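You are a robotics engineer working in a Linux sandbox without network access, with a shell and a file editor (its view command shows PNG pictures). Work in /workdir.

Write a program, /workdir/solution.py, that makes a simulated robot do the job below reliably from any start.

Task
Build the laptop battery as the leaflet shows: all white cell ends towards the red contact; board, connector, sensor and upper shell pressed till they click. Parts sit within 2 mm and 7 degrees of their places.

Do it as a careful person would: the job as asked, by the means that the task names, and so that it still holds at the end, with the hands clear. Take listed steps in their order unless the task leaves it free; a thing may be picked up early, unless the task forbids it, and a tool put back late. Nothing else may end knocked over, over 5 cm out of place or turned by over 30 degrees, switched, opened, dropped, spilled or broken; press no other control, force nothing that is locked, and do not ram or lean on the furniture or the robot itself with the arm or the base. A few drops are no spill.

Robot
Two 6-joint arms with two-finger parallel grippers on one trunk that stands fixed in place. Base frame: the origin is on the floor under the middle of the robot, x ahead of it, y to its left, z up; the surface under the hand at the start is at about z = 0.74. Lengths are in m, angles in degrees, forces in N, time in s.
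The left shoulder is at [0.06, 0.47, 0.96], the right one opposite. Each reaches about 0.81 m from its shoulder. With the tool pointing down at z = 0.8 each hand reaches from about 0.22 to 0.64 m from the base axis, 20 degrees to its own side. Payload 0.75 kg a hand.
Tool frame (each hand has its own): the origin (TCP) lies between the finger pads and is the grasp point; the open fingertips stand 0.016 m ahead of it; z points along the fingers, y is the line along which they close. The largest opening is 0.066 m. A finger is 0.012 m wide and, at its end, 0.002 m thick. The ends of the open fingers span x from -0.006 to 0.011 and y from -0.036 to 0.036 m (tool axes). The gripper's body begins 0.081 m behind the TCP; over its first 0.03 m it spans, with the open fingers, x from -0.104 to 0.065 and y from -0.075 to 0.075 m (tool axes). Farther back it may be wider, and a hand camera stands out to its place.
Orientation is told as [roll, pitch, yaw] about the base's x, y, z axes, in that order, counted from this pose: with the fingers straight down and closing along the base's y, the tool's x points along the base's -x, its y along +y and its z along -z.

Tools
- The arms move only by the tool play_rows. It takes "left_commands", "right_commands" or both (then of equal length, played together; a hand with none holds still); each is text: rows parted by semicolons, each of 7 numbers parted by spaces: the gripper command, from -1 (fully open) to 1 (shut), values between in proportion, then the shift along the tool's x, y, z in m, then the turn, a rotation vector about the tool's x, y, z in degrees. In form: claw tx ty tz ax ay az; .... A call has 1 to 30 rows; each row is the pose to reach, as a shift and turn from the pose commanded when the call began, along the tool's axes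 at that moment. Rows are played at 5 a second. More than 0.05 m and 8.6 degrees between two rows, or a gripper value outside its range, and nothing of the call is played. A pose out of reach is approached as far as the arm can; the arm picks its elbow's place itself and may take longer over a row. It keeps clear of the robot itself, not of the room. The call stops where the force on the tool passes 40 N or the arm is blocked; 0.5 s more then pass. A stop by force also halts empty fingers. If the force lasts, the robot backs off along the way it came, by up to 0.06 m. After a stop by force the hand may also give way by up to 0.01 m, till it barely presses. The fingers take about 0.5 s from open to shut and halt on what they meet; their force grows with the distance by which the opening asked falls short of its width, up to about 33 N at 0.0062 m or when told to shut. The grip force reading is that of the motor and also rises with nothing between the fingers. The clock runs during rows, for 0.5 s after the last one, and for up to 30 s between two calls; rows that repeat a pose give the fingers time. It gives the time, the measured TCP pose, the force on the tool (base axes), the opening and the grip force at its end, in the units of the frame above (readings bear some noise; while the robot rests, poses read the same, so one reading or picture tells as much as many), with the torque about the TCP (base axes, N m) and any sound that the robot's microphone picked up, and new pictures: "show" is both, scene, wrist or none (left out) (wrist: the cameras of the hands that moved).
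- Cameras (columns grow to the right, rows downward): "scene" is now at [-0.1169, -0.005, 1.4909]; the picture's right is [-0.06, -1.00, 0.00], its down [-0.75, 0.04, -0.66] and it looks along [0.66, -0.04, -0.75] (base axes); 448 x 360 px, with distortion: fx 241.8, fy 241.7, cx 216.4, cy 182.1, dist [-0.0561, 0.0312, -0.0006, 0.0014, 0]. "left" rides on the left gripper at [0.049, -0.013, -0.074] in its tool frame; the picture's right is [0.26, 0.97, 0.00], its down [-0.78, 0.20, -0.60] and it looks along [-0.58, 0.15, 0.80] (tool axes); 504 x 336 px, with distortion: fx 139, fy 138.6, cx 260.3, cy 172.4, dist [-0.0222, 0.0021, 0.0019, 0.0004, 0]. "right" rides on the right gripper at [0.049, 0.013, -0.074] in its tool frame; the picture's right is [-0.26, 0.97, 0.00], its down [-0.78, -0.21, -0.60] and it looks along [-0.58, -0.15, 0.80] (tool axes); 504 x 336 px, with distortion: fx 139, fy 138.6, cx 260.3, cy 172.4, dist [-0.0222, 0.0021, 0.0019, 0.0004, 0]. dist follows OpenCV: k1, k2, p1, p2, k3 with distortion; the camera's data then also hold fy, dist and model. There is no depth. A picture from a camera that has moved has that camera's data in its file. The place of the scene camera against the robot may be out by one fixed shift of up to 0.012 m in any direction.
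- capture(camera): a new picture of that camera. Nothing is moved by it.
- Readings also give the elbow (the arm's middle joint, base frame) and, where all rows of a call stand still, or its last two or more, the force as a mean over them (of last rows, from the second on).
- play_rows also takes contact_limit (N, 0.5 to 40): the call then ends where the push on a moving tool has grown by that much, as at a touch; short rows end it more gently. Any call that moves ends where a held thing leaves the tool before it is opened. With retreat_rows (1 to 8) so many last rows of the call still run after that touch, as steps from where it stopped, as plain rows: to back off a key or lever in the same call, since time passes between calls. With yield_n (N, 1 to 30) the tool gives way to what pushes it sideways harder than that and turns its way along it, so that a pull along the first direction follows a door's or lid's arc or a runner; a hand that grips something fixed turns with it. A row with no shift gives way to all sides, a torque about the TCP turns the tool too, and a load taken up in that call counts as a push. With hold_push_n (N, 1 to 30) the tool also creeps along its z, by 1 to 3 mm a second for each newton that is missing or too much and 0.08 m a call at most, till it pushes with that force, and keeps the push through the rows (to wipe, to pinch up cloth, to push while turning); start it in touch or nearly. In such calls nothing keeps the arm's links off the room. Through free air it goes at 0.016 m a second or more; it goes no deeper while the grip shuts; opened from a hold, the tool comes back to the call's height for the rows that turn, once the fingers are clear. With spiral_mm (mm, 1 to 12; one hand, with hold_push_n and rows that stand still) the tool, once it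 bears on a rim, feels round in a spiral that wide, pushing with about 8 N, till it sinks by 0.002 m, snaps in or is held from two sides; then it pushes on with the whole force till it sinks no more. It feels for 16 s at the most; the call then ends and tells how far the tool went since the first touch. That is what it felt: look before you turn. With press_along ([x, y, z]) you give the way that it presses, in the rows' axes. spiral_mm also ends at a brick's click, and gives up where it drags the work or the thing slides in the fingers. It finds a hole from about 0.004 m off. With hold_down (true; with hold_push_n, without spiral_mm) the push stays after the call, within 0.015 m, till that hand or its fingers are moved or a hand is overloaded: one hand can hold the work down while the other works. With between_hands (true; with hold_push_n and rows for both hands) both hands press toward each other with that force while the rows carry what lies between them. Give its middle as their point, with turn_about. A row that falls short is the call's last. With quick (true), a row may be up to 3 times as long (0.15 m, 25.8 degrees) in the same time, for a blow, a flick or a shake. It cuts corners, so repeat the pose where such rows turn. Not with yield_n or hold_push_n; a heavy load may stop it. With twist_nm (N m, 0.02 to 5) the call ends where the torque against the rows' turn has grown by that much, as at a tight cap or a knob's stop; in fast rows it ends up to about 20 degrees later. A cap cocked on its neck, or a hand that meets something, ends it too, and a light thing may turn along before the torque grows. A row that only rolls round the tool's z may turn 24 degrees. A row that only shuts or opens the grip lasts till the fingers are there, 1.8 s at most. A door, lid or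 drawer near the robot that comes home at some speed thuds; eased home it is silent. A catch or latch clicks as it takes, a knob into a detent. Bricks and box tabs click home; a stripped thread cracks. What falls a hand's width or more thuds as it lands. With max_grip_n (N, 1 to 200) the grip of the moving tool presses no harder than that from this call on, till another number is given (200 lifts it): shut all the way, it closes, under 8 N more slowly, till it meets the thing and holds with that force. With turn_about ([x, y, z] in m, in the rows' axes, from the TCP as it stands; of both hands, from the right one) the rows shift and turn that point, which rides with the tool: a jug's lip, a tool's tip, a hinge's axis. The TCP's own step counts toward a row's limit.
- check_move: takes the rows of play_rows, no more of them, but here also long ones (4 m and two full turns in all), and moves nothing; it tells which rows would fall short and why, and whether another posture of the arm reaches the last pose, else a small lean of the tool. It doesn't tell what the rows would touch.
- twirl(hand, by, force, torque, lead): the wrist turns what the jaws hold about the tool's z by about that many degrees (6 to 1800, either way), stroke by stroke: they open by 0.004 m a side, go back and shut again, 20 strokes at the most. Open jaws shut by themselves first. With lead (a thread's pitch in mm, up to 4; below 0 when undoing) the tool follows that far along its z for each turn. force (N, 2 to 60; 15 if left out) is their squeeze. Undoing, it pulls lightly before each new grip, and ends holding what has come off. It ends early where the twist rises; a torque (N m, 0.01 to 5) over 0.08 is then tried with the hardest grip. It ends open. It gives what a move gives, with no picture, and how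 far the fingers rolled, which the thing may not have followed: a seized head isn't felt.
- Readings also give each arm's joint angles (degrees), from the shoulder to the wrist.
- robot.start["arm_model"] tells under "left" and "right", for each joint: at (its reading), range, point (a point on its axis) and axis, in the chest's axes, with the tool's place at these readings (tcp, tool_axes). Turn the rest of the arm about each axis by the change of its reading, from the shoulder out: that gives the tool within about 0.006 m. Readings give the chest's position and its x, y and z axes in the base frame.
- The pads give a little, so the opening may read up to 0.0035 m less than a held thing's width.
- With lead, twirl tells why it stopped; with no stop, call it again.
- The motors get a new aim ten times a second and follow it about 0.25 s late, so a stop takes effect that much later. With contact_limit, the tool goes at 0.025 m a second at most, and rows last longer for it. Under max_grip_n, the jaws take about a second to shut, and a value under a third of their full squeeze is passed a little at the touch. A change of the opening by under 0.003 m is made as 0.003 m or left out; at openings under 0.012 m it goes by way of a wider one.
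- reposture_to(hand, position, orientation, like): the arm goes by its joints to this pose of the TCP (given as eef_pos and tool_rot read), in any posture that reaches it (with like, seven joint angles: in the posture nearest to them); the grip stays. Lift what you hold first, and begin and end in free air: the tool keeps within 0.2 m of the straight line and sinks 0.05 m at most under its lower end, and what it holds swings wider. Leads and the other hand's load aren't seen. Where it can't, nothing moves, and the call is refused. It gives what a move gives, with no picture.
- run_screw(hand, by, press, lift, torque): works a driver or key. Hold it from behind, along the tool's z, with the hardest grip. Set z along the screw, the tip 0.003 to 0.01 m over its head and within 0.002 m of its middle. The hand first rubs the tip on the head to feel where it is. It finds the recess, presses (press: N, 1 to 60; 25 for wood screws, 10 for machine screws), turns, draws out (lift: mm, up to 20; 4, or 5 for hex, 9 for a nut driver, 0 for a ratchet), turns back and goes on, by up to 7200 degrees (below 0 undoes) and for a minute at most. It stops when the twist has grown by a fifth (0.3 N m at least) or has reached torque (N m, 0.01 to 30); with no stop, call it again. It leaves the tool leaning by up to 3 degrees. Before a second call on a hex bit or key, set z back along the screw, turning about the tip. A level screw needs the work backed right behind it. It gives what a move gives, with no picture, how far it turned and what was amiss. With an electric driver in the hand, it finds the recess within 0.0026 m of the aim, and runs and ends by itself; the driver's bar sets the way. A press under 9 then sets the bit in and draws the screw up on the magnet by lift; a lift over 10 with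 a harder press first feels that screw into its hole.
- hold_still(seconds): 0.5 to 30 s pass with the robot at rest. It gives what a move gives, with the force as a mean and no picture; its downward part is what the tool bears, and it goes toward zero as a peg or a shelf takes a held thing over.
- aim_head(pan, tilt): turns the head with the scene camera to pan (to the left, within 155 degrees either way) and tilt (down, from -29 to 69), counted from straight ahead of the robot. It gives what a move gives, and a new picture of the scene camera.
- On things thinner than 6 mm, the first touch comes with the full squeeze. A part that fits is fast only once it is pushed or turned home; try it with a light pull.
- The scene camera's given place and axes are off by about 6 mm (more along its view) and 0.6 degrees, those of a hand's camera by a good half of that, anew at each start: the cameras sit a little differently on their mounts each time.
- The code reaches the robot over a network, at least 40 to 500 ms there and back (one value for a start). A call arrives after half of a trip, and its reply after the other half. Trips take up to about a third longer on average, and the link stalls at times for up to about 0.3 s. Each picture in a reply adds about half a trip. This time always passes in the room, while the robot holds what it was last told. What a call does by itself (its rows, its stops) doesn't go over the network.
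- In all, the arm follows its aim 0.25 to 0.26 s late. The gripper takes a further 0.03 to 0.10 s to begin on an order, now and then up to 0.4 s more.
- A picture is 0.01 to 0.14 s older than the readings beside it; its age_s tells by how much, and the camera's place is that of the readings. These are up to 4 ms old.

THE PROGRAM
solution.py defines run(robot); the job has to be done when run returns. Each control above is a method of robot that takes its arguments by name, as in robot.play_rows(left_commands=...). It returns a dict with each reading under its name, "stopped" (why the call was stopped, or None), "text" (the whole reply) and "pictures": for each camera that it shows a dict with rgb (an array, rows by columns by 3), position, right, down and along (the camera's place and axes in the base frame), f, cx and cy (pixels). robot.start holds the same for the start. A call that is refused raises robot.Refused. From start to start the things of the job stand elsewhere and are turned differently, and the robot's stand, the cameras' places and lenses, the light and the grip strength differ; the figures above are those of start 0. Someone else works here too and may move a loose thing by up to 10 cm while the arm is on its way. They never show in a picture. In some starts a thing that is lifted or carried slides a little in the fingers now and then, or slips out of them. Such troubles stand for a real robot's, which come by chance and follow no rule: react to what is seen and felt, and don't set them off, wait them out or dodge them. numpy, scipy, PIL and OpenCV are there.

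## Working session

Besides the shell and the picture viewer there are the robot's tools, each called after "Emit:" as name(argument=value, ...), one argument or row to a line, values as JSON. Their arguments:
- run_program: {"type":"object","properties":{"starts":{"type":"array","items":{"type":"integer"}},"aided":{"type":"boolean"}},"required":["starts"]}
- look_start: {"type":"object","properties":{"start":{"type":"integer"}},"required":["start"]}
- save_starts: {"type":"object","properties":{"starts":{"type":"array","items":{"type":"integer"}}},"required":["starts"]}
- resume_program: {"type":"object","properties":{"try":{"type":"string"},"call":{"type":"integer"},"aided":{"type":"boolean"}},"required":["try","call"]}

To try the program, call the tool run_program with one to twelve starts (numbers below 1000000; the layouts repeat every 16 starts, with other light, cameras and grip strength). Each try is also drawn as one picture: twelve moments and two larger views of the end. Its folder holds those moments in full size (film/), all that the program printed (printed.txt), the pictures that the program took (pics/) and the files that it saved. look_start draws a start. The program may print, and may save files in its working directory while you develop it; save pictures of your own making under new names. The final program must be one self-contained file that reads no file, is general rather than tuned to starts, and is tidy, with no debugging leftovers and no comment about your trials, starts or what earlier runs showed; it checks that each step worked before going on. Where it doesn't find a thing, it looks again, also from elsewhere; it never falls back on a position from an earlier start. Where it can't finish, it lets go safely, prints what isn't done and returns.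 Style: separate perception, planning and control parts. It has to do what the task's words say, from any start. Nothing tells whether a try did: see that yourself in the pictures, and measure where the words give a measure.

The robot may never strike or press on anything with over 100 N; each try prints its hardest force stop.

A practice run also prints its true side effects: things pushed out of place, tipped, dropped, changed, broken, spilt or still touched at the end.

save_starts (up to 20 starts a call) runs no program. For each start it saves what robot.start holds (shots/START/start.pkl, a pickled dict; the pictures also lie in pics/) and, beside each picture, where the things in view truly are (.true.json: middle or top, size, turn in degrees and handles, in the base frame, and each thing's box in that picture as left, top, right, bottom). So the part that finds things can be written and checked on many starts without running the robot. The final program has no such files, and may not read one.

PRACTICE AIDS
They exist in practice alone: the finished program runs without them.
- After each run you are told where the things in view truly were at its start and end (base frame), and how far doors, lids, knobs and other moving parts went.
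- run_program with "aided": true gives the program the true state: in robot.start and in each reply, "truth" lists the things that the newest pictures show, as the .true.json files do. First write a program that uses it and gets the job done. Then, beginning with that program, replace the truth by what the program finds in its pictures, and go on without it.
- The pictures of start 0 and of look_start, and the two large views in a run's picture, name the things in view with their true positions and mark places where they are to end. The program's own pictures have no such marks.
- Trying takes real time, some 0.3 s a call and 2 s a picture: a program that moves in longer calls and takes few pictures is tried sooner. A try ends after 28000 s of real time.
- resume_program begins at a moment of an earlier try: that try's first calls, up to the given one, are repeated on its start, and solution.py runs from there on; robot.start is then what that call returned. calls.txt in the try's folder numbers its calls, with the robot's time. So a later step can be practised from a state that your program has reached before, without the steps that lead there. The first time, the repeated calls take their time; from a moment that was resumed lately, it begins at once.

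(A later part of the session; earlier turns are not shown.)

Emit:
run_program(
  starts=[64,65,67,68,69,71,72,74,75,76,78,79],
  aided=true,
)

```text
start 64: the program ran to its end; ended at 1891 s after 965 calls; force stops 1, the hardest at 40 N; side effects: none; picture: runs/017_start64/film.png
truly, at the start (base frame, m): minus contact middle [0.356, -0.234, 0.755], turned -92.0 degrees; bridge contact middle [0.354, -0.282, 0.755], turned -92.0 degrees; bridge contact middle [0.422, -0.237, 0.755], turned -92.0 degrees; plus contact middle [0.42, -0.285, 0.755], turned -92.0 degrees; battery cell middle [0.295, 0.164, 0.749], turned -115.0 degrees; battery cell middle [0.345, -0.05, 0.749], turned 151.0 degrees; battery cell middle [0.45, 0.186, 0.755], turned 93.0 degrees; battery cell middle [0.659, 0.077, 0.749], turned -94.0 degrees; battery cell middle [0.324, 0.027, 0.749], turned 70.0 degrees; battery cell middle [0.614, 0.176, 0.752], turned -45.0 degrees; control board middle [0.363, -0.311, 0.749], turned -174.0 degrees; connector middle [0.298, -0.125, 0.743], turned -122.0 degrees; heat sensor middle [0.658, -0.179, 0.743], turned 39.0 degrees; upper battery shell middle [0.581, -0.06, 0.747], turned -84.0 degrees; contact rest middle [0.447, -0.262, 0.745], turned -92.0 degrees; red lead middle [0.352, -0.385, 0.742]
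truly, at the end (base frame, m): minus contact middle [0.443, 0.065, 0.751], turned 90.0 degrees; plus contact middle [0.443, -0.146, 0.751], turned -90.0 degrees; battery cell middle [0.453, -0.111, 0.751], turned -90.0 degrees; battery cell middle [0.454, -0.04, 0.751], turned -90.0 degrees; battery cell middle [0.432, 0.03, 0.751], turned -91.0 degrees; battery cell middle [0.432, -0.111, 0.751], turned -90.0 degrees; battery cell middle [0.454, 0.03, 0.751], turned -90.0 degrees; battery cell middle [0.432, -0.04, 0.751], turned -90.0 degrees; control board middle [0.469, 0.011, 0.751], turned 90.0 degrees; connector middle [0.469, -0.094, 0.755], turned 90.0 degrees; upper battery shell middle [0.302, 0.029, 0.747], turned -87.0 degrees; red lead middle [0.352, -0.385, 0.742]; yellow lead middle [0.352, -0.505, 0.742]; white tray middle [0.418, 0.35, 0.757], turned -90.0 degrees; slim red plug middle [0.45, -0.41, 0.744], turned -90.0 degrees; wide red plug middle [0.45, -0.36, 0.744], turned -90.0 degrees
out of time

start 65: the program ran to its end; ended at 2521 s after 1156 calls; force stops 4, the hardest at 48 N; side effects: none; picture: runs/017_start65/film.png
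truly, at the start (base frame, m): minus contact middle [0.383, -0.114, 0.755], turned -97.0 degrees; bridge contact middle [0.378, -0.162, 0.755], turned -97.0 degrees; bridge contact middle [0.449, -0.122, 0.755], turned -97.0 degrees; plus contact middle [0.443, -0.169, 0.755], turned -97.0 degrees; battery cell middle [0.362, 0.009, 0.749], turned -24.0 degrees; battery cell middle [0.348, 0.262, 0.755], turned -88.0 degrees; battery cell middle [0.652, 0.174, 0.749], turned -104.0 degrees; battery cell middle [0.342, 0.123, 0.749], turned 15.0 degrees; battery cell middle [0.28, 0.186, 0.749], turned -87.0 degrees; battery cell middle [0.3, 0.281, 0.749], turned 85.0 degrees; control board middle [0.592, -0.121, 0.749], turned -30.0 degrees; connector middle [0.3, -0.188, 0.743], turned -46.0 degrees; heat sensor middle [0.283, 0.004, 0.743], turned -120.0 degrees; upper battery shell middle [0.563, 0.052, 0.747], turned -93.0 degrees; cell rest middle [0.449, 0.256, 0.745], turned -89.0 degrees; lower battery shell middle [0.448, 0.06, 0.746], turned -90.0 degrees
truly, at the end (base frame, m): minus contact middle [0.463, 0.183, 0.756], turned -85.0 degrees; bridge contact middle [0.475, 0.041, 0.756], turned -85.0 degrees; battery cell middle [0.314, 0.247, 0.749], turned -88.0 degrees; battery cell middle [0.371, 0.059, 0.749], turned -88.0 degrees; battery cell middle [0.455, 0.144, 0.756], turned -85.0 degrees; battery cell middle [0.389, 0.066, 0.749], turned -88.0 degrees; battery cell middle [0.294, 0.247, 0.749], turned -82.0 degrees; control board middle [0.493, 0.129, 0.756], turned 95.0 degrees; connector middle [0.502, 0.024, 0.759], turned 95.0 degrees; upper battery shell middle [0.431, 0.065, 0.759], turned -80.0 degrees; yellow lead middle [0.352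, -0.405, 0.742]; red lead middle [0.352, -0.285, 0.742]; white tray middle [0.418, 0.45, 0.757], turned -90.0 degrees; wide yellow plug middle [0.45, -0.38, 0.744], turned -90.0 degrees; slim yellow plug middle [0.45, -0.43, 0.744], turned -90.0 degrees; blue lead middle [0.352, -0.525, 0.742]
Not done: heat sensor, upper battery shell.

start 67: the program ran to its end; ended at 1100 s after 654 calls; force stops 0; side effects: pack connector is still touched; picture: runs/017_start67/film.png
truly, at the start (base frame, m): minus contact middle [0.373, -0.139, 0.755], turned -83.0 degrees; bridge contact middle [0.379, -0.186, 0.755], turned -83.0 degrees; bridge contact middle [0.439, -0.131, 0.755], turned -83.0 degrees; plus contact middle [0.444, -0.179, 0.755], turned -83.0 degrees; battery cell middle [0.288, 0.158, 0.749], turned 178.0 degrees; battery cell middle [0.287, 0.2, 0.749], turned -171.0 degrees; battery cell middle [0.364, 0.16, 0.749], turned -99.0 degrees; battery cell middle [0.301, 0.098, 0.749], turned -38.0 degrees; battery cell middle [0.353, -0.004, 0.749], turned 69.0 degrees; battery cell middle [0.591, 0.201, 0.749], turned 49.0 degrees; control board middle [0.638, -0.129, 0.743], turned -87.0 degrees; connector middle [0.291, -0.022, 0.743], turned -45.0 degrees; heat sensor middle [0.312, -0.214, 0.743], turned -175.0 degrees; upper battery shell middle [0.578, 0.054, 0.747], turned -93.0 degrees; red lead middle [0.352, -0.285, 0.742]; contact rest middle [0.467, -0.152, 0.745], turned -83.0 degrees
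truly, at the end (base frame, m): minus contact middle [0.427, 0.12, 0.752], turned -83.0 degrees; bridge contact middle [0.444, -0.019, 0.755], turned 97.0 degrees; bridge contact middle [0.436, 0.051, 0.754], turned -83.0 degrees; plus contact middle [0.452, -0.09, 0.758], turned 97.0 degrees; battery cell middle [0.288, 0.158, 0.749], turned 178.0 degrees; battery cell middle [0.287, 0.2, 0.749], turned -171.0 degrees; battery cell middle [0.364, 0.16, 0.749], turned -99.0 degrees; battery cell middle [0.301, 0.098, 0.749], turned -38.0 degrees; battery cell middle [0.353, -0.004, 0.749], turned 69.0 degrees; battery cell middle [0.591, 0.201, 0.749], turned 49.0 degrees; control board middle [0.459, 0.069, 0.753], turned 97.0 degrees; connector middle [0.471, 0.004, 0.788], turned 90.0 degrees; heat sensor middle [0.312, -0.214, 0.743], turned -175.0 degrees; upper battery shell middle [0.578, 0.054, 0.747], turned -93.0 degrees; lower battery shell middle [0.444, 0.016, 0.749], turned -83.0 degrees; contact rest middle [0.462, -0.157, 0.745], turned -83.0 degrees
out of time

start 68: the program ran to its end; ended at 1769 s after 929 calls; force stops 0; side effects: none; picture: runs/017_start68/film.png
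truly, at the start (base frame, m): minus contact middle [0.382, -0.047, 0.755], turned -88.0 degrees; bridge contact middle [0.384, -0.095, 0.755], turned -88.0 degrees; bridge contact middle [0.448, -0.045, 0.755], turned -88.0 degrees; plus contact middle [0.45, -0.093, 0.755], turned -88.0 degrees; battery cell middle [0.61, 0.256, 0.749], turned 149.0 degrees; battery cell middle [0.278, 0.34, 0.749], turned 63.0 degrees; battery cell middle [0.358, 0.288, 0.749], turned -180.0 degrees; battery cell middle [0.595, 0.343, 0.749], turned 56.0 degrees; battery cell middle [0.583, 0.048, 0.749], turned -107.0 degrees; battery cell middle [0.605, 0.174, 0.749], turned 164.0 degrees; control board middle [0.501, -0.174, 0.743], turned 22.0 degrees; connector middle [0.396, 0.191, 0.743], turned -84.0 degrees; heat sensor middle [0.452, -0.016, 0.749], turned 162.0 degrees; upper battery shell middle [0.316, 0.14, 0.747], turned 78.0 degrees; red lead middle [0.352, -0.185, 0.742]; cell rest middle [0.448, 0.37, 0.745], turned -90.0 degrees
truly, at the end (base frame, m): connector middle [0.469, 0.105, 0.754], turned 91.0 degrees; upper battery shell middle [0.448, 0.16, 0.756], turned -90.0 degrees; blue lead middle [0.352, -0.425, 0.742]; yellow lead middle [0.352, -0.305, 0.742]; cell rest middle [0.45, 0.369, 0.745], turned -90.0 degrees; wide blue plug middle [0.45, -0.4, 0.744], turned -90.0 degrees; slim blue plug middle [0.45, -0.45, 0.744], turned -90.0 degrees; slim yellow plug middle [0.45, -0.33, 0.744], turned -90.0 degrees; wide yellow plug middle [0.45, -0.28, 0.744], turned -90.0 degrees; white tray middle [0.418, 0.55, 0.757], turned -90.0 degrees; red lead middle [0.352, -0.185, 0.742]; slim red plug middle [0.45, -0.21, 0.744], turned -90.0 degrees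; black phone middle [0.603, -0.406, 0.816], turned -90.0 degrees; pink phone middle [0.603, -0.324, 0.816], turned -90.0 degrees; lower battery shell middle [0.448, 0.16, 0.746], turned -90.0 degrees; green phone middle [0.603, -0.488, 0.816], turned -90.0 degrees
The battery is built.

start 69: the program ran to its end; ended at 1651 s after 836 calls; force stops 0; side effects: none; picture: runs/017_start69/film.png
truly, at the start (base frame, m): minus contact middle [0.361, -0.184, 0.755], turned -91.0 degrees; bridge contact middle [0.36, -0.232, 0.755], turned -91.0 degrees; bridge contact middle [0.427, -0.185, 0.755], turned -91.0 degrees; plus contact middle [0.426, -0.233, 0.755], turned -91.0 degrees; battery cell middle [0.462, 0.156, 0.749], turned 174.0 degrees; battery cell middle [0.303, 0.125, 0.749], turned -135.0 degrees; battery cell middle [0.638, 0.151, 0.749], turned -122.0 degrees; battery cell middle [0.468, 0.22, 0.755], turned -90.0 degrees; battery cell middle [0.324, 0.024, 0.749], turned 117.0 degrees; battery cell middle [0.658, 0.283, 0.749], turned 115.0 degrees; control board middle [0.344, -0.068, 0.743], turned 135.0 degrees; connector middle [0.322, -0.261, 0.748], turned 171.0 degrees; heat sensor middle [0.393, -0.142, 0.743], turned 67.0 degrees; upper battery shell middle [0.565, -0.016, 0.747], turned -74.0 degrees; lower battery shell middle [0.448, 0.01, 0.746], turned -90.0 degrees; cell rest middle [0.448, 0.22, 0.745], turned -90.0 degrees
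truly, at the end (base frame, m): minus contact middle [0.444, 0.115, 0.751], turned -90.0 degrees; bridge contact middle [0.444, -0.025, 0.751], turned 90.0 degrees; bridge contact middle [0.444, 0.045, 0.751], turned 90.0 degrees; plus contact middle [0.444, -0.095, 0.751], turned 90.0 degrees; battery cell middle [0.455, -0.06, 0.751], turned -90.0 degrees; battery cell middle [0.455, 0.011, 0.751], turned -90.0 degrees; battery cell middle [0.433, 0.081, 0.751], turned -90.0 degrees; battery cell middle [0.432, -0.06, 0.751], turned -90.0 degrees; battery cell middle [0.455, 0.081, 0.751], turned -90.0 degrees; battery cell middle [0.432, 0.011, 0.751], turned -90.0 degrees; control board middle [0.47, 0.061, 0.751], turned 90.0 degrees; connector middle [0.47, -0.045, 0.755], turned 89.0 degrees; heat sensor middle [0.47, -0.081, 0.751], turned 90.0 degrees; upper battery shell middle [0.448, 0.01, 0.756], turned -90.0 degrees; red lead middle [0.352, -0.335, 0.742]; yellow lead middle [0.352, -0.455, 0.742]
The battery is built.

start 71: the program ran to its end; ended at 1474 s after 714 calls; force stops 2, the hardest at 40 N; side effects: none; picture: runs/017_start71/film.png
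truly, at the start (base frame, m): minus contact middle [0.301, -0.192, 0.755], turned -93.0 degrees; bridge contact middle [0.299, -0.24, 0.755], turned -93.0 degrees; bridge contact middle [0.367, -0.195, 0.755], turned -93.0 degrees; plus contact middle [0.365, -0.243, 0.755], turned -93.0 degrees; battery cell middle [0.332, 0.126, 0.749], turned -13.0 degrees; battery cell middle [0.355, 0.074, 0.749], turned -16.0 degrees; battery cell middle [0.428, 0.22, 0.755], turned 90.0 degrees; battery cell middle [0.46, 0.151, 0.749], turned 4.0 degrees; battery cell middle [0.298, 0.246, 0.752], turned 156.0 degrees; battery cell middle [0.626, 0.199, 0.749], turned 137.0 degrees; control board middle [0.331, -0.064, 0.743], turned 95.0 degrees; connector middle [0.598, -0.253, 0.743], turned -139.0 degrees; heat sensor middle [0.512, -0.115, 0.743], turned 153.0 degrees; upper battery shell middle [0.603, -0.014, 0.747], turned -89.0 degrees; cell rest middle [0.448, 0.22, 0.745], turned -90.0 degrees; contact rest middle [0.392, -0.22, 0.745], turned -93.0 degrees
truly, at the end (base frame, m): bridge contact middle [0.443, -0.025, 0.751], turned 90.0 degrees; plus contact middle [0.443, -0.095, 0.751], turned -90.0 degrees; battery cell middle [0.432, 0.01, 0.751], turned -90.0 degrees; battery cell middle [0.454, -0.061, 0.751], turned -90.0 degrees; battery cell middle [0.432, -0.06, 0.751], turned -90.0 degrees; upper battery shell middle [0.448, 0.01, 0.756], turned -90.0 degrees; red lead middle [0.352, -0.335, 0.742]; yellow lead middle [0.352, -0.455, 0.742]; white tray middle [0.418, 0.4, 0.757], turned -90.0 degrees; slim red plug middle [0.45, -0.36, 0.744], turned -90.0 degrees; wide yellow plug middle [0.451, -0.43, 0.744], turned -90.0 degrees; wide red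 plug middle [0.451, -0.31, 0.744], turned -90.0 degrees; contact rest middle [0.392, -0.222, 0.745], turned -92.0 degrees; slim yellow plug middle [0.45, -0.48, 0.744], turned -90.0 degrees; blue lead middle [0.352, -0.575, 0.742]; cell rest middle [0.453, 0.22, 0.745], turned -90.0 degrees
The battery is built.

start 72: the program ran to its end; ended at 1446 s after 657 calls; force stops 0; side effects: none; picture: runs/017_start72/film.png
truly, at the start (base frame, m): minus contact middle [0.424, -0.251, 0.755], turned -87.0 degrees; bridge contact middle [0.427, -0.299, 0.755], turned -87.0 degrees; bridge contact middle [0.49, -0.248, 0.755], turned -87.0 degrees; plus contact middle [0.492, -0.296, 0.755], turned -87.0 degrees; battery cell middle [0.335, 0.21, 0.755], turned 6.0 degrees; battery cell middle [0.311, -0.014, 0.749], turned 157.0 degrees; battery cell middle [0.465, 0.104, 0.749], turned -180.0 degrees; battery cell middle [0.338, 0.116, 0.754], turned 70.0 degrees; battery cell middle [0.287, 0.07, 0.749], turned 110.0 degrees; battery cell middle [0.623, 0.219, 0.749], turned 1.0 degrees; control board middle [0.31, -0.278, 0.743], turned 168.0 degrees; connector middle [0.328, -0.145, 0.743], turned -117.0 degrees; heat sensor middle [0.619, -0.171, 0.743], turned -116.0 degrees; upper battery shell middle [0.566, -0.02, 0.747], turned 90.0 degrees; cell rest middle [0.448, 0.17, 0.745], turned -90.0 degrees; lower battery shell middle [0.448, -0.04, 0.746], turned -90.0 degrees
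truly, at the end (base frame, m): minus contact middle [0.444, 0.066, 0.751], turned 90.0 degrees; bridge contact middle [0.443, -0.004, 0.751], turned 90.0 degrees; battery cell middle [0.432, 0.031, 0.751], turned -90.0 degrees; battery cell middle [0.455, -0.039, 0.751], turned -90.0 degrees; battery cell middle [0.433, -0.039, 0.751], turned -90.0 degrees; battery cell middle [0.454, 0.031, 0.751], turned -90.0 degrees; battery cell middle [0.455, -0.109, 0.751], turned -90.0 degrees; battery cell middle [0.433, -0.109, 0.751], turned -90.0 degrees; control board middle [0.47, 0.012, 0.751], turned 90.0 degrees; connector middle [0.47, -0.094, 0.755], turned 90.0 degrees; upper battery shell middle [0.448, -0.039, 0.756], turned -90.0 degrees; red lead middle [0.352, -0.385, 0.742]; white tray middle [0.418, 0.35, 0.757], turned -90.0 degrees; wide red plug middle [0.451, -0.36, 0.744], turned -90.0 degrees; yellow lead middle [0.352, -0.505, 0.742]; slim red plug middle [0.45, -0.41, 0.744], turned -90.0 degrees
The battery is built.

start 74: the program ran to its end; ended at 1311 s after 643 calls; force stops 0; side effects: none; picture: runs/017_start74/film.png
truly, at the start (base frame, m): minus contact middle [0.412, -0.136, 0.755], turned -92.0 degrees; bridge contact middle [0.41, -0.184, 0.755], turned -92.0 degrees; bridge contact middle [0.478, -0.138, 0.755], turned -92.0 degrees; plus contact middle [0.476, -0.186, 0.755], turned -92.0 degrees; battery cell middle [0.376, 0.098, 0.749], turned 21.0 degrees; battery cell middle [0.438, 0.27, 0.755], turned 90.0 degrees; battery cell middle [0.436, -0.035, 0.749], turned 94.0 degrees; battery cell middle [0.388, 0.153, 0.749], turned -167.0 degrees; battery cell middle [0.326, 0.247, 0.749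], turned 51.0 degrees; battery cell middle [0.411, 0.194, 0.749], turned 174.0 degrees; control board middle [0.339, -0.1, 0.743], turned -86.0 degrees; connector middle [0.351, -0.009, 0.743], turned -1.0 degrees; heat sensor middle [0.361, 0.041, 0.743], turned -45.0 degrees; upper battery shell middle [0.63, 0.049, 0.747], turned -88.0 degrees; lower battery shell middle [0.498, 0.06, 0.746], turned -90.0 degrees; red lead middle [0.402, -0.285, 0.742]
truly, at the end (base frame, m): connector middle [0.519, 0.006, 0.754], turned 90.0 degrees; upper battery shell middle [0.497, 0.06, 0.756], turned -90.0 degrees; yellow lead middle [0.402, -0.405, 0.742]; red lead middle [0.402, -0.285, 0.742]; blue lead middle [0.402, -0.525, 0.742]; white tray middle [0.468, 0.45, 0.757], turned -90.0 degrees; wide yellow plug middle [0.5, -0.38, 0.744], turned -90.0 degrees; slim red plug middle [0.5, -0.31, 0.744], turned -90.0 degrees; cell rest middle [0.498, 0.27, 0.745], turned -90.0 degrees; wide red plug middle [0.5, -0.26, 0.744], turned -90.0 degrees; wide blue plug middle [0.5, -0.5, 0.744], turned -90.0 degrees; slim blue plug middle [0.5, -0.55, 0.744], turned -90.0 degrees; contact rest middle [0.503, -0.164, 0.745], turned -92.0 degrees; white phone middle [0.653, -0.342, 0.816], turned -90.0 degrees; pink phone middle [0.653, -0.424, 0.816], turned -90.0 degrees; swab tube middle [0.648, 0.375, 0.78], turned -90.0 degrees
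The battery is built.

start 75: the program ran to its end; ended at 1297 s after 763 calls; force stops 0; side effects: none; picture: runs/017_start75/film.png
truly, at the start (base frame, m): minus contact middle [0.405, -0.115, 0.755], turned -98.0 degrees; bridge contact middle [0.399, -0.162, 0.755], turned -98.0 degrees; bridge contact middle [0.471, -0.124, 0.755], turned -98.0 degrees; plus contact middle [0.464, -0.171, 0.755], turned -98.0 degrees; battery cell middle [0.355, 0.105, 0.749], turned 2.0 degrees; battery cell middle [0.644, 0.218, 0.752], turned 153.0 degrees; battery cell middle [0.437, 0.101, 0.749], turned -84.0 degrees; battery cell middle [0.331, 0.295, 0.749], turned 178.0 degrees; battery cell middle [0.4, -0.01, 0.749], turned 124.0 degrees; battery cell middle [0.71, 0.329, 0.749], turned 96.0 degrees; control board middle [0.645, -0.131, 0.747], turned -139.0 degrees; connector middle [0.423, 0.174, 0.743], turned 65.0 degrees; heat sensor middle [0.355, -0.279, 0.743], turned -1.0 degrees; upper battery shell middle [0.592, 0.062, 0.747], turned -92.0 degrees; lower battery shell middle [0.498, 0.06, 0.746], turned -90.0 degrees; contact rest middle [0.493, -0.151, 0.745], turned -98.0 degrees
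truly, at the end (base frame, m): connector middle [0.519, 0.005, 0.754], turned -90.0 degrees; upper battery shell middle [0.498, 0.06, 0.756], turned -90.0 degrees; yellow lead middle [0.402, -0.405, 0.742]; red lead middle [0.402, -0.285, 0.742]; blue lead middle [0.402, -0.525, 0.742]; white tray middle [0.468, 0.45, 0.757], turned -90.0 degrees; wide yellow plug middle [0.5, -0.38, 0.744], turned -90.0 degrees; slim yellow plug middle [0.5, -0.43, 0.744], turned -90.0 degrees; slim red plug middle [0.5, -0.31, 0.744], turned -90.0 degrees; cell rest middle [0.498, 0.27, 0.745], turned -90.0 degrees; wide blue plug middle [0.5, -0.5, 0.744], turned -90.0 degrees; wide red plug middle [0.5, -0.26, 0.744], turned -90.0 degrees; slim blue plug middle [0.5, -0.55, 0.744], turned -90.0 degrees; contact rest middle [0.493, -0.152, 0.745], turned -97.0 degrees; white phone middle [0.653, -0.342, 0.816], turned -90.0 degrees; pink phone middle [0.653, -0.424, 0.816], turned -90.0 degrees
The connector sits in its place, but no click was heard.
The battery is built.

start 76: the program ran to its end; ended at 1299 s after 601 calls; force stops 0; side effects: none; picture: runs/017_start76/film.png
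truly, at the start (base frame, m): minus contact middle [0.34, -0.241, 0.755], turned -81.0 degrees; bridge contact middle [0.348, -0.289, 0.755], turned -81.0 degrees; bridge contact middle [0.405, -0.231, 0.755], turned -81.0 degrees; plus contact middle [0.413, -0.278, 0.755], turned -81.0 degrees; battery cell middle [0.297, -0.008, 0.749], turned 89.0 degrees; battery cell middle [0.274, 0.142, 0.749], turned -80.0 degrees; battery cell middle [0.329, 0.069, 0.749], turned -151.0 degrees; battery cell middle [0.673, 0.179, 0.749], turned -157.0 degrees; battery cell middle [0.508, 0.17, 0.755], turned -90.0 degrees; battery cell middle [0.453, 0.116, 0.755], turned 118.0 degrees; control board middle [0.359, -0.041, 0.743], turned 111.0 degrees; connector middle [0.342, -0.195, 0.747], turned 46.0 degrees; heat sensor middle [0.596, -0.219, 0.743], turned 26.0 degrees; upper battery shell middle [0.566, -0.026, 0.747], turned -101.0 degrees; contact rest middle [0.435, -0.25, 0.745], turned -81.0 degrees; red lead middle [0.352, -0.385, 0.742]
truly, at the end (base frame, m): bridge contact middle [0.443, -0.075, 0.751], turned 90.0 degrees; bridge contact middle [0.443, -0.005, 0.751], turned 90.0 degrees; plus contact middle [0.444, -0.146, 0.751], turned -90.0 degrees; battery cell middle [0.455, -0.04, 0.751], turned -90.0 degrees; battery cell middle [0.432, 0.029, 0.751], turned -90.0 degrees; battery cell middle [0.454, 0.03, 0.751], turned -90.0 degrees; battery cell middle [0.432, -0.11, 0.751], turned -90.0 degrees; battery cell middle [0.433, -0.04, 0.751], turned -90.0 degrees; battery cell middle [0.455, -0.11, 0.751], turned -90.0 degrees; control board middle [0.469, 0.011, 0.751], turned 90.0 degrees; connector middle [0.47, -0.095, 0.754], turned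 90.0 degrees; heat sensor middle [0.47, -0.131, 0.751], turned 89.0 degrees; upper battery shell middle [0.448, -0.04, 0.756], turned -90.0 degrees; red lead middle [0.352, -0.385, 0.742]; white tray middle [0.418, 0.35, 0.757], turned -90.0 degrees; yellow lead middle [0.352, -0.505, 0.742]
The battery is built.

start 78: the program ran to its end; ended at 1236 s after 643 calls; force stops 0; side effects: none; picture: runs/017_start78/film.png
truly, at the start (base frame, m): minus contact middle [0.328, -0.087, 0.755], turned -81.0 degrees; bridge contact middle [0.336, -0.135, 0.755], turned -81.0 degrees; bridge contact middle [0.393, -0.077, 0.755], turned -81.0 degrees; plus contact middle [0.401, -0.124, 0.755], turned -81.0 degrees; battery cell middle [0.43, 0.297, 0.755], turned 99.0 degrees; battery cell middle [0.288, 0.329, 0.749], turned 25.0 degrees; battery cell middle [0.32, 0.097, 0.749], turned -83.0 degrees; battery cell middle [0.285, 0.164, 0.749], turned -166.0 degrees; battery cell middle [0.622, 0.315, 0.749], turned 45.0 degrees; battery cell middle [0.361, 0.234, 0.749], turned 80.0 degrees; control board middle [0.507, -0.223, 0.743], turned 29.0 degrees; connector middle [0.374, 0.04, 0.743], turned -47.0 degrees; heat sensor middle [0.637, -0.114, 0.743], turned -161.0 degrees; upper battery shell middle [0.578, 0.119, 0.747], turned -102.0 degrees; contact rest middle [0.423, -0.096, 0.745], turned -81.0 degrees; red lead middle [0.352, -0.235, 0.742]
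truly, at the end (base frame, m): connector middle [0.47, 0.056, 0.754], turned 90.0 degrees; upper battery shell middle [0.448, 0.111, 0.756], turned -90.0 degrees; yellow lead middle [0.352, -0.355, 0.742]; cell rest middle [0.383, 0.309, 0.745], turned -103.0 degrees; blue lead middle [0.352, -0.475, 0.742]; red lead middle [0.352, -0.235, 0.742]; slim yellow plug middle [0.45, -0.38, 0.744], turned -90.0 degrees; wide yellow plug middle [0.451, -0.33, 0.744], turned -90.0 degrees; white tray middle [0.418, 0.5, 0.757], turned -90.0 degrees; wide blue plug middle [0.451, -0.45, 0.744], turned -90.0 degrees; slim red plug middle [0.45, -0.26, 0.744], turned -91.0 degrees; slim blue plug middle [0.45, -0.5, 0.744], turned -90.0 degrees; wide red plug middle [0.451, -0.21, 0.744], turned -90.0 degrees; pink phone middle [0.603, -0.374, 0.816], turned -90.0 degrees; white phone middle [0.603, -0.292, 0.816], turned -90.0 degrees; black phone middle [0.603, -0.456, 0.816], turned -90.0 degrees
The battery is built.

start 79: the program ran to its end; ended at 1532 s after 674 calls; force stops 0; side effects: none; picture: runs/017_start79/film.png
truly, at the start (base frame, m): minus contact middle [0.338, -0.13, 0.755], turned -88.0 degrees; bridge contact middle [0.34, -0.178, 0.755], turned -88.0 degrees; bridge contact middle [0.404, -0.127, 0.755], turned -88.0 degrees; plus contact middle [0.406, -0.175, 0.755], turned -88.0 degrees; battery cell middle [0.613, 0.223, 0.749], turned -93.0 degrees; battery cell middle [0.348, 0.014, 0.749], turned -37.0 degrees; battery cell middle [0.593, 0.313, 0.749], turned -45.0 degrees; battery cell middle [0.339, 0.125, 0.749], turned -105.0 degrees; battery cell middle [0.451, 0.232, 0.755], turned 39.0 degrees;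 battery cell middle [0.508, 0.284, 0.755], turned 99.0 degrees; control board middle [0.481, -0.281, 0.746], turned -103.0 degrees; connector middle [0.283, -0.025, 0.743], turned 5.0 degrees; heat sensor middle [0.345, -0.061, 0.743], turned 100.0 degrees; upper battery shell middle [0.554, 0.06, 0.747], turned 93.0 degrees; contact rest middle [0.431, -0.15, 0.745], turned -88.0 degrees; red lead middle [0.352, -0.285, 0.742]
truly, at the end (base frame, m): connector middle [0.47, 0.005, 0.754], turned 90.0 degrees; upper battery shell middle [0.448, 0.06, 0.756], turned -90.0 degrees; yellow lead middle [0.352, -0.405, 0.742]; red lead middle [0.352, -0.285, 0.742]; white tray middle [0.418, 0.45, 0.757], turned -90.0 degrees; wide yellow plug middle [0.45, -0.38, 0.744], turned -90.0 degrees; blue lead middle [0.352, -0.525, 0.742]; cell rest middle [0.409, 0.268, 0.745], turned -81.0 degrees; slim red plug middle [0.45, -0.31, 0.744], turned -90.0 degrees; slim yellow plug middle [0.45, -0.43, 0.744], turned -90.0 degrees; wide red plug middle [0.45, -0.26, 0.744], turned -90.0 degrees; wide blue plug middle [0.45, -0.5, 0.744], turned -90.0 degrees; slim blue plug middle [0.45, -0.55, 0.744], turned -90.0 degrees; white phone middle [0.603, -0.342, 0.816], turned -90.0 degrees; pink phone middle [0.603, -0.424, 0.816], turned -90.0 degrees; contact rest middle [0.432, -0.147, 0.745], turned -86.0 degrees
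The battery is built.
```

```bash
cd /workdir; ls; ls tries | tail -20 2>/dev/null; wc -l src/*.py; cat dev/sl.py
```

```text
__pycache__
bak
dev
pics
runs
shots
solution.py
src
start0
v
   177 src/a_geom.py
   172 src/b_models.py
   272 src/c_fit.py
   238 src/d_detect.py
   247 src/d_find.py
   144 src/e_kin.py
   425 src/f_plan.py
   134 src/g_arm.py
   234 src/h_handle.py
   187 src/i_fit.py
   115 src/j_job.py
  2345 total
import sys,re,glob
# sl.py RUNPREFIX steps... : terse one-line-per-attempt view of steps
pat=sys.argv[1]; want=set(map(int,sys.argv[2].split(','))); W=int(sys.argv[3]) if len(sys.argv)>3 else 2500
for f in sorted(glob.glob('/workdir/runs/%s*/log.txt'%pat)):
    k=-1; out=[]
    for l in open(f):
        m=re.search(r'=== STEP (\d+)',l)
        if m: k=int(m.group(1))
        if k not in want: continue
        n,t,s=re.match(r'\[(\d+) (\d+)\] (.*)',l.rstrip()).groups()
        if s.startswith(' '):
            if 'REPAIRED' in s: out.append('REP')
            continue
        v=re.findall(r'-?\d+\.\d',s); w=s.split()[0]
        if w=='===': out.append('\n STEP%d@%s'%(k,t))
        elif w=='plan': out.append('\n  [%s] plan %s %s'%(n,re.search(r' (\d+\.\d|inf) ',s).group(1),''.join(('L' if a=='left' else 'R')+('~' if b=='True' else '') for a,b in re.findall(r'\((left|right),(\w+)\)',s))))
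        elif w=='hover': out.append('|')
        elif w=='dip': out.append('d(%s b%s a%s)'%(v[0],v[2],v[3]))
        elif w=='slide': out.append('s(%s b%s)'%(v[0],v[2]))
        elif w=='heel': out.append('h(%s)'%v[1])
        elif w=='level': out.append('LV(%s %s)'%(v[0],v[1]))
        elif w=='down': out.append('DN(%s %s)'%(v[0],v[1]))
        elif w=='press': out.append('p%s'%s.split()[1])
        elif w=='SOUND': out.append('*%s*'%re.sub(r".*heard: |'\]",'',s))
        elif w=='gap': out.append('g%s/%s'%(v[0],v[1]))
        elif w=='at': out.append('@%s'%(v[2]))
        elif w=='TROUBLE': out.append('T:'+s[8:][:11]+'..'+s[-12:])
        elif w=='review': out.append('REV(%s)%s'%(' '.join(v),s.split(']')[-1]))
        elif w=='found': out.append('found'+s[s.find('('):][:34])
        else: out.append(s[:60])
    print('#####',f.split('/')[-2],' '.join(out)[:W])ls: cannot access 'tries': No such file or directory
```

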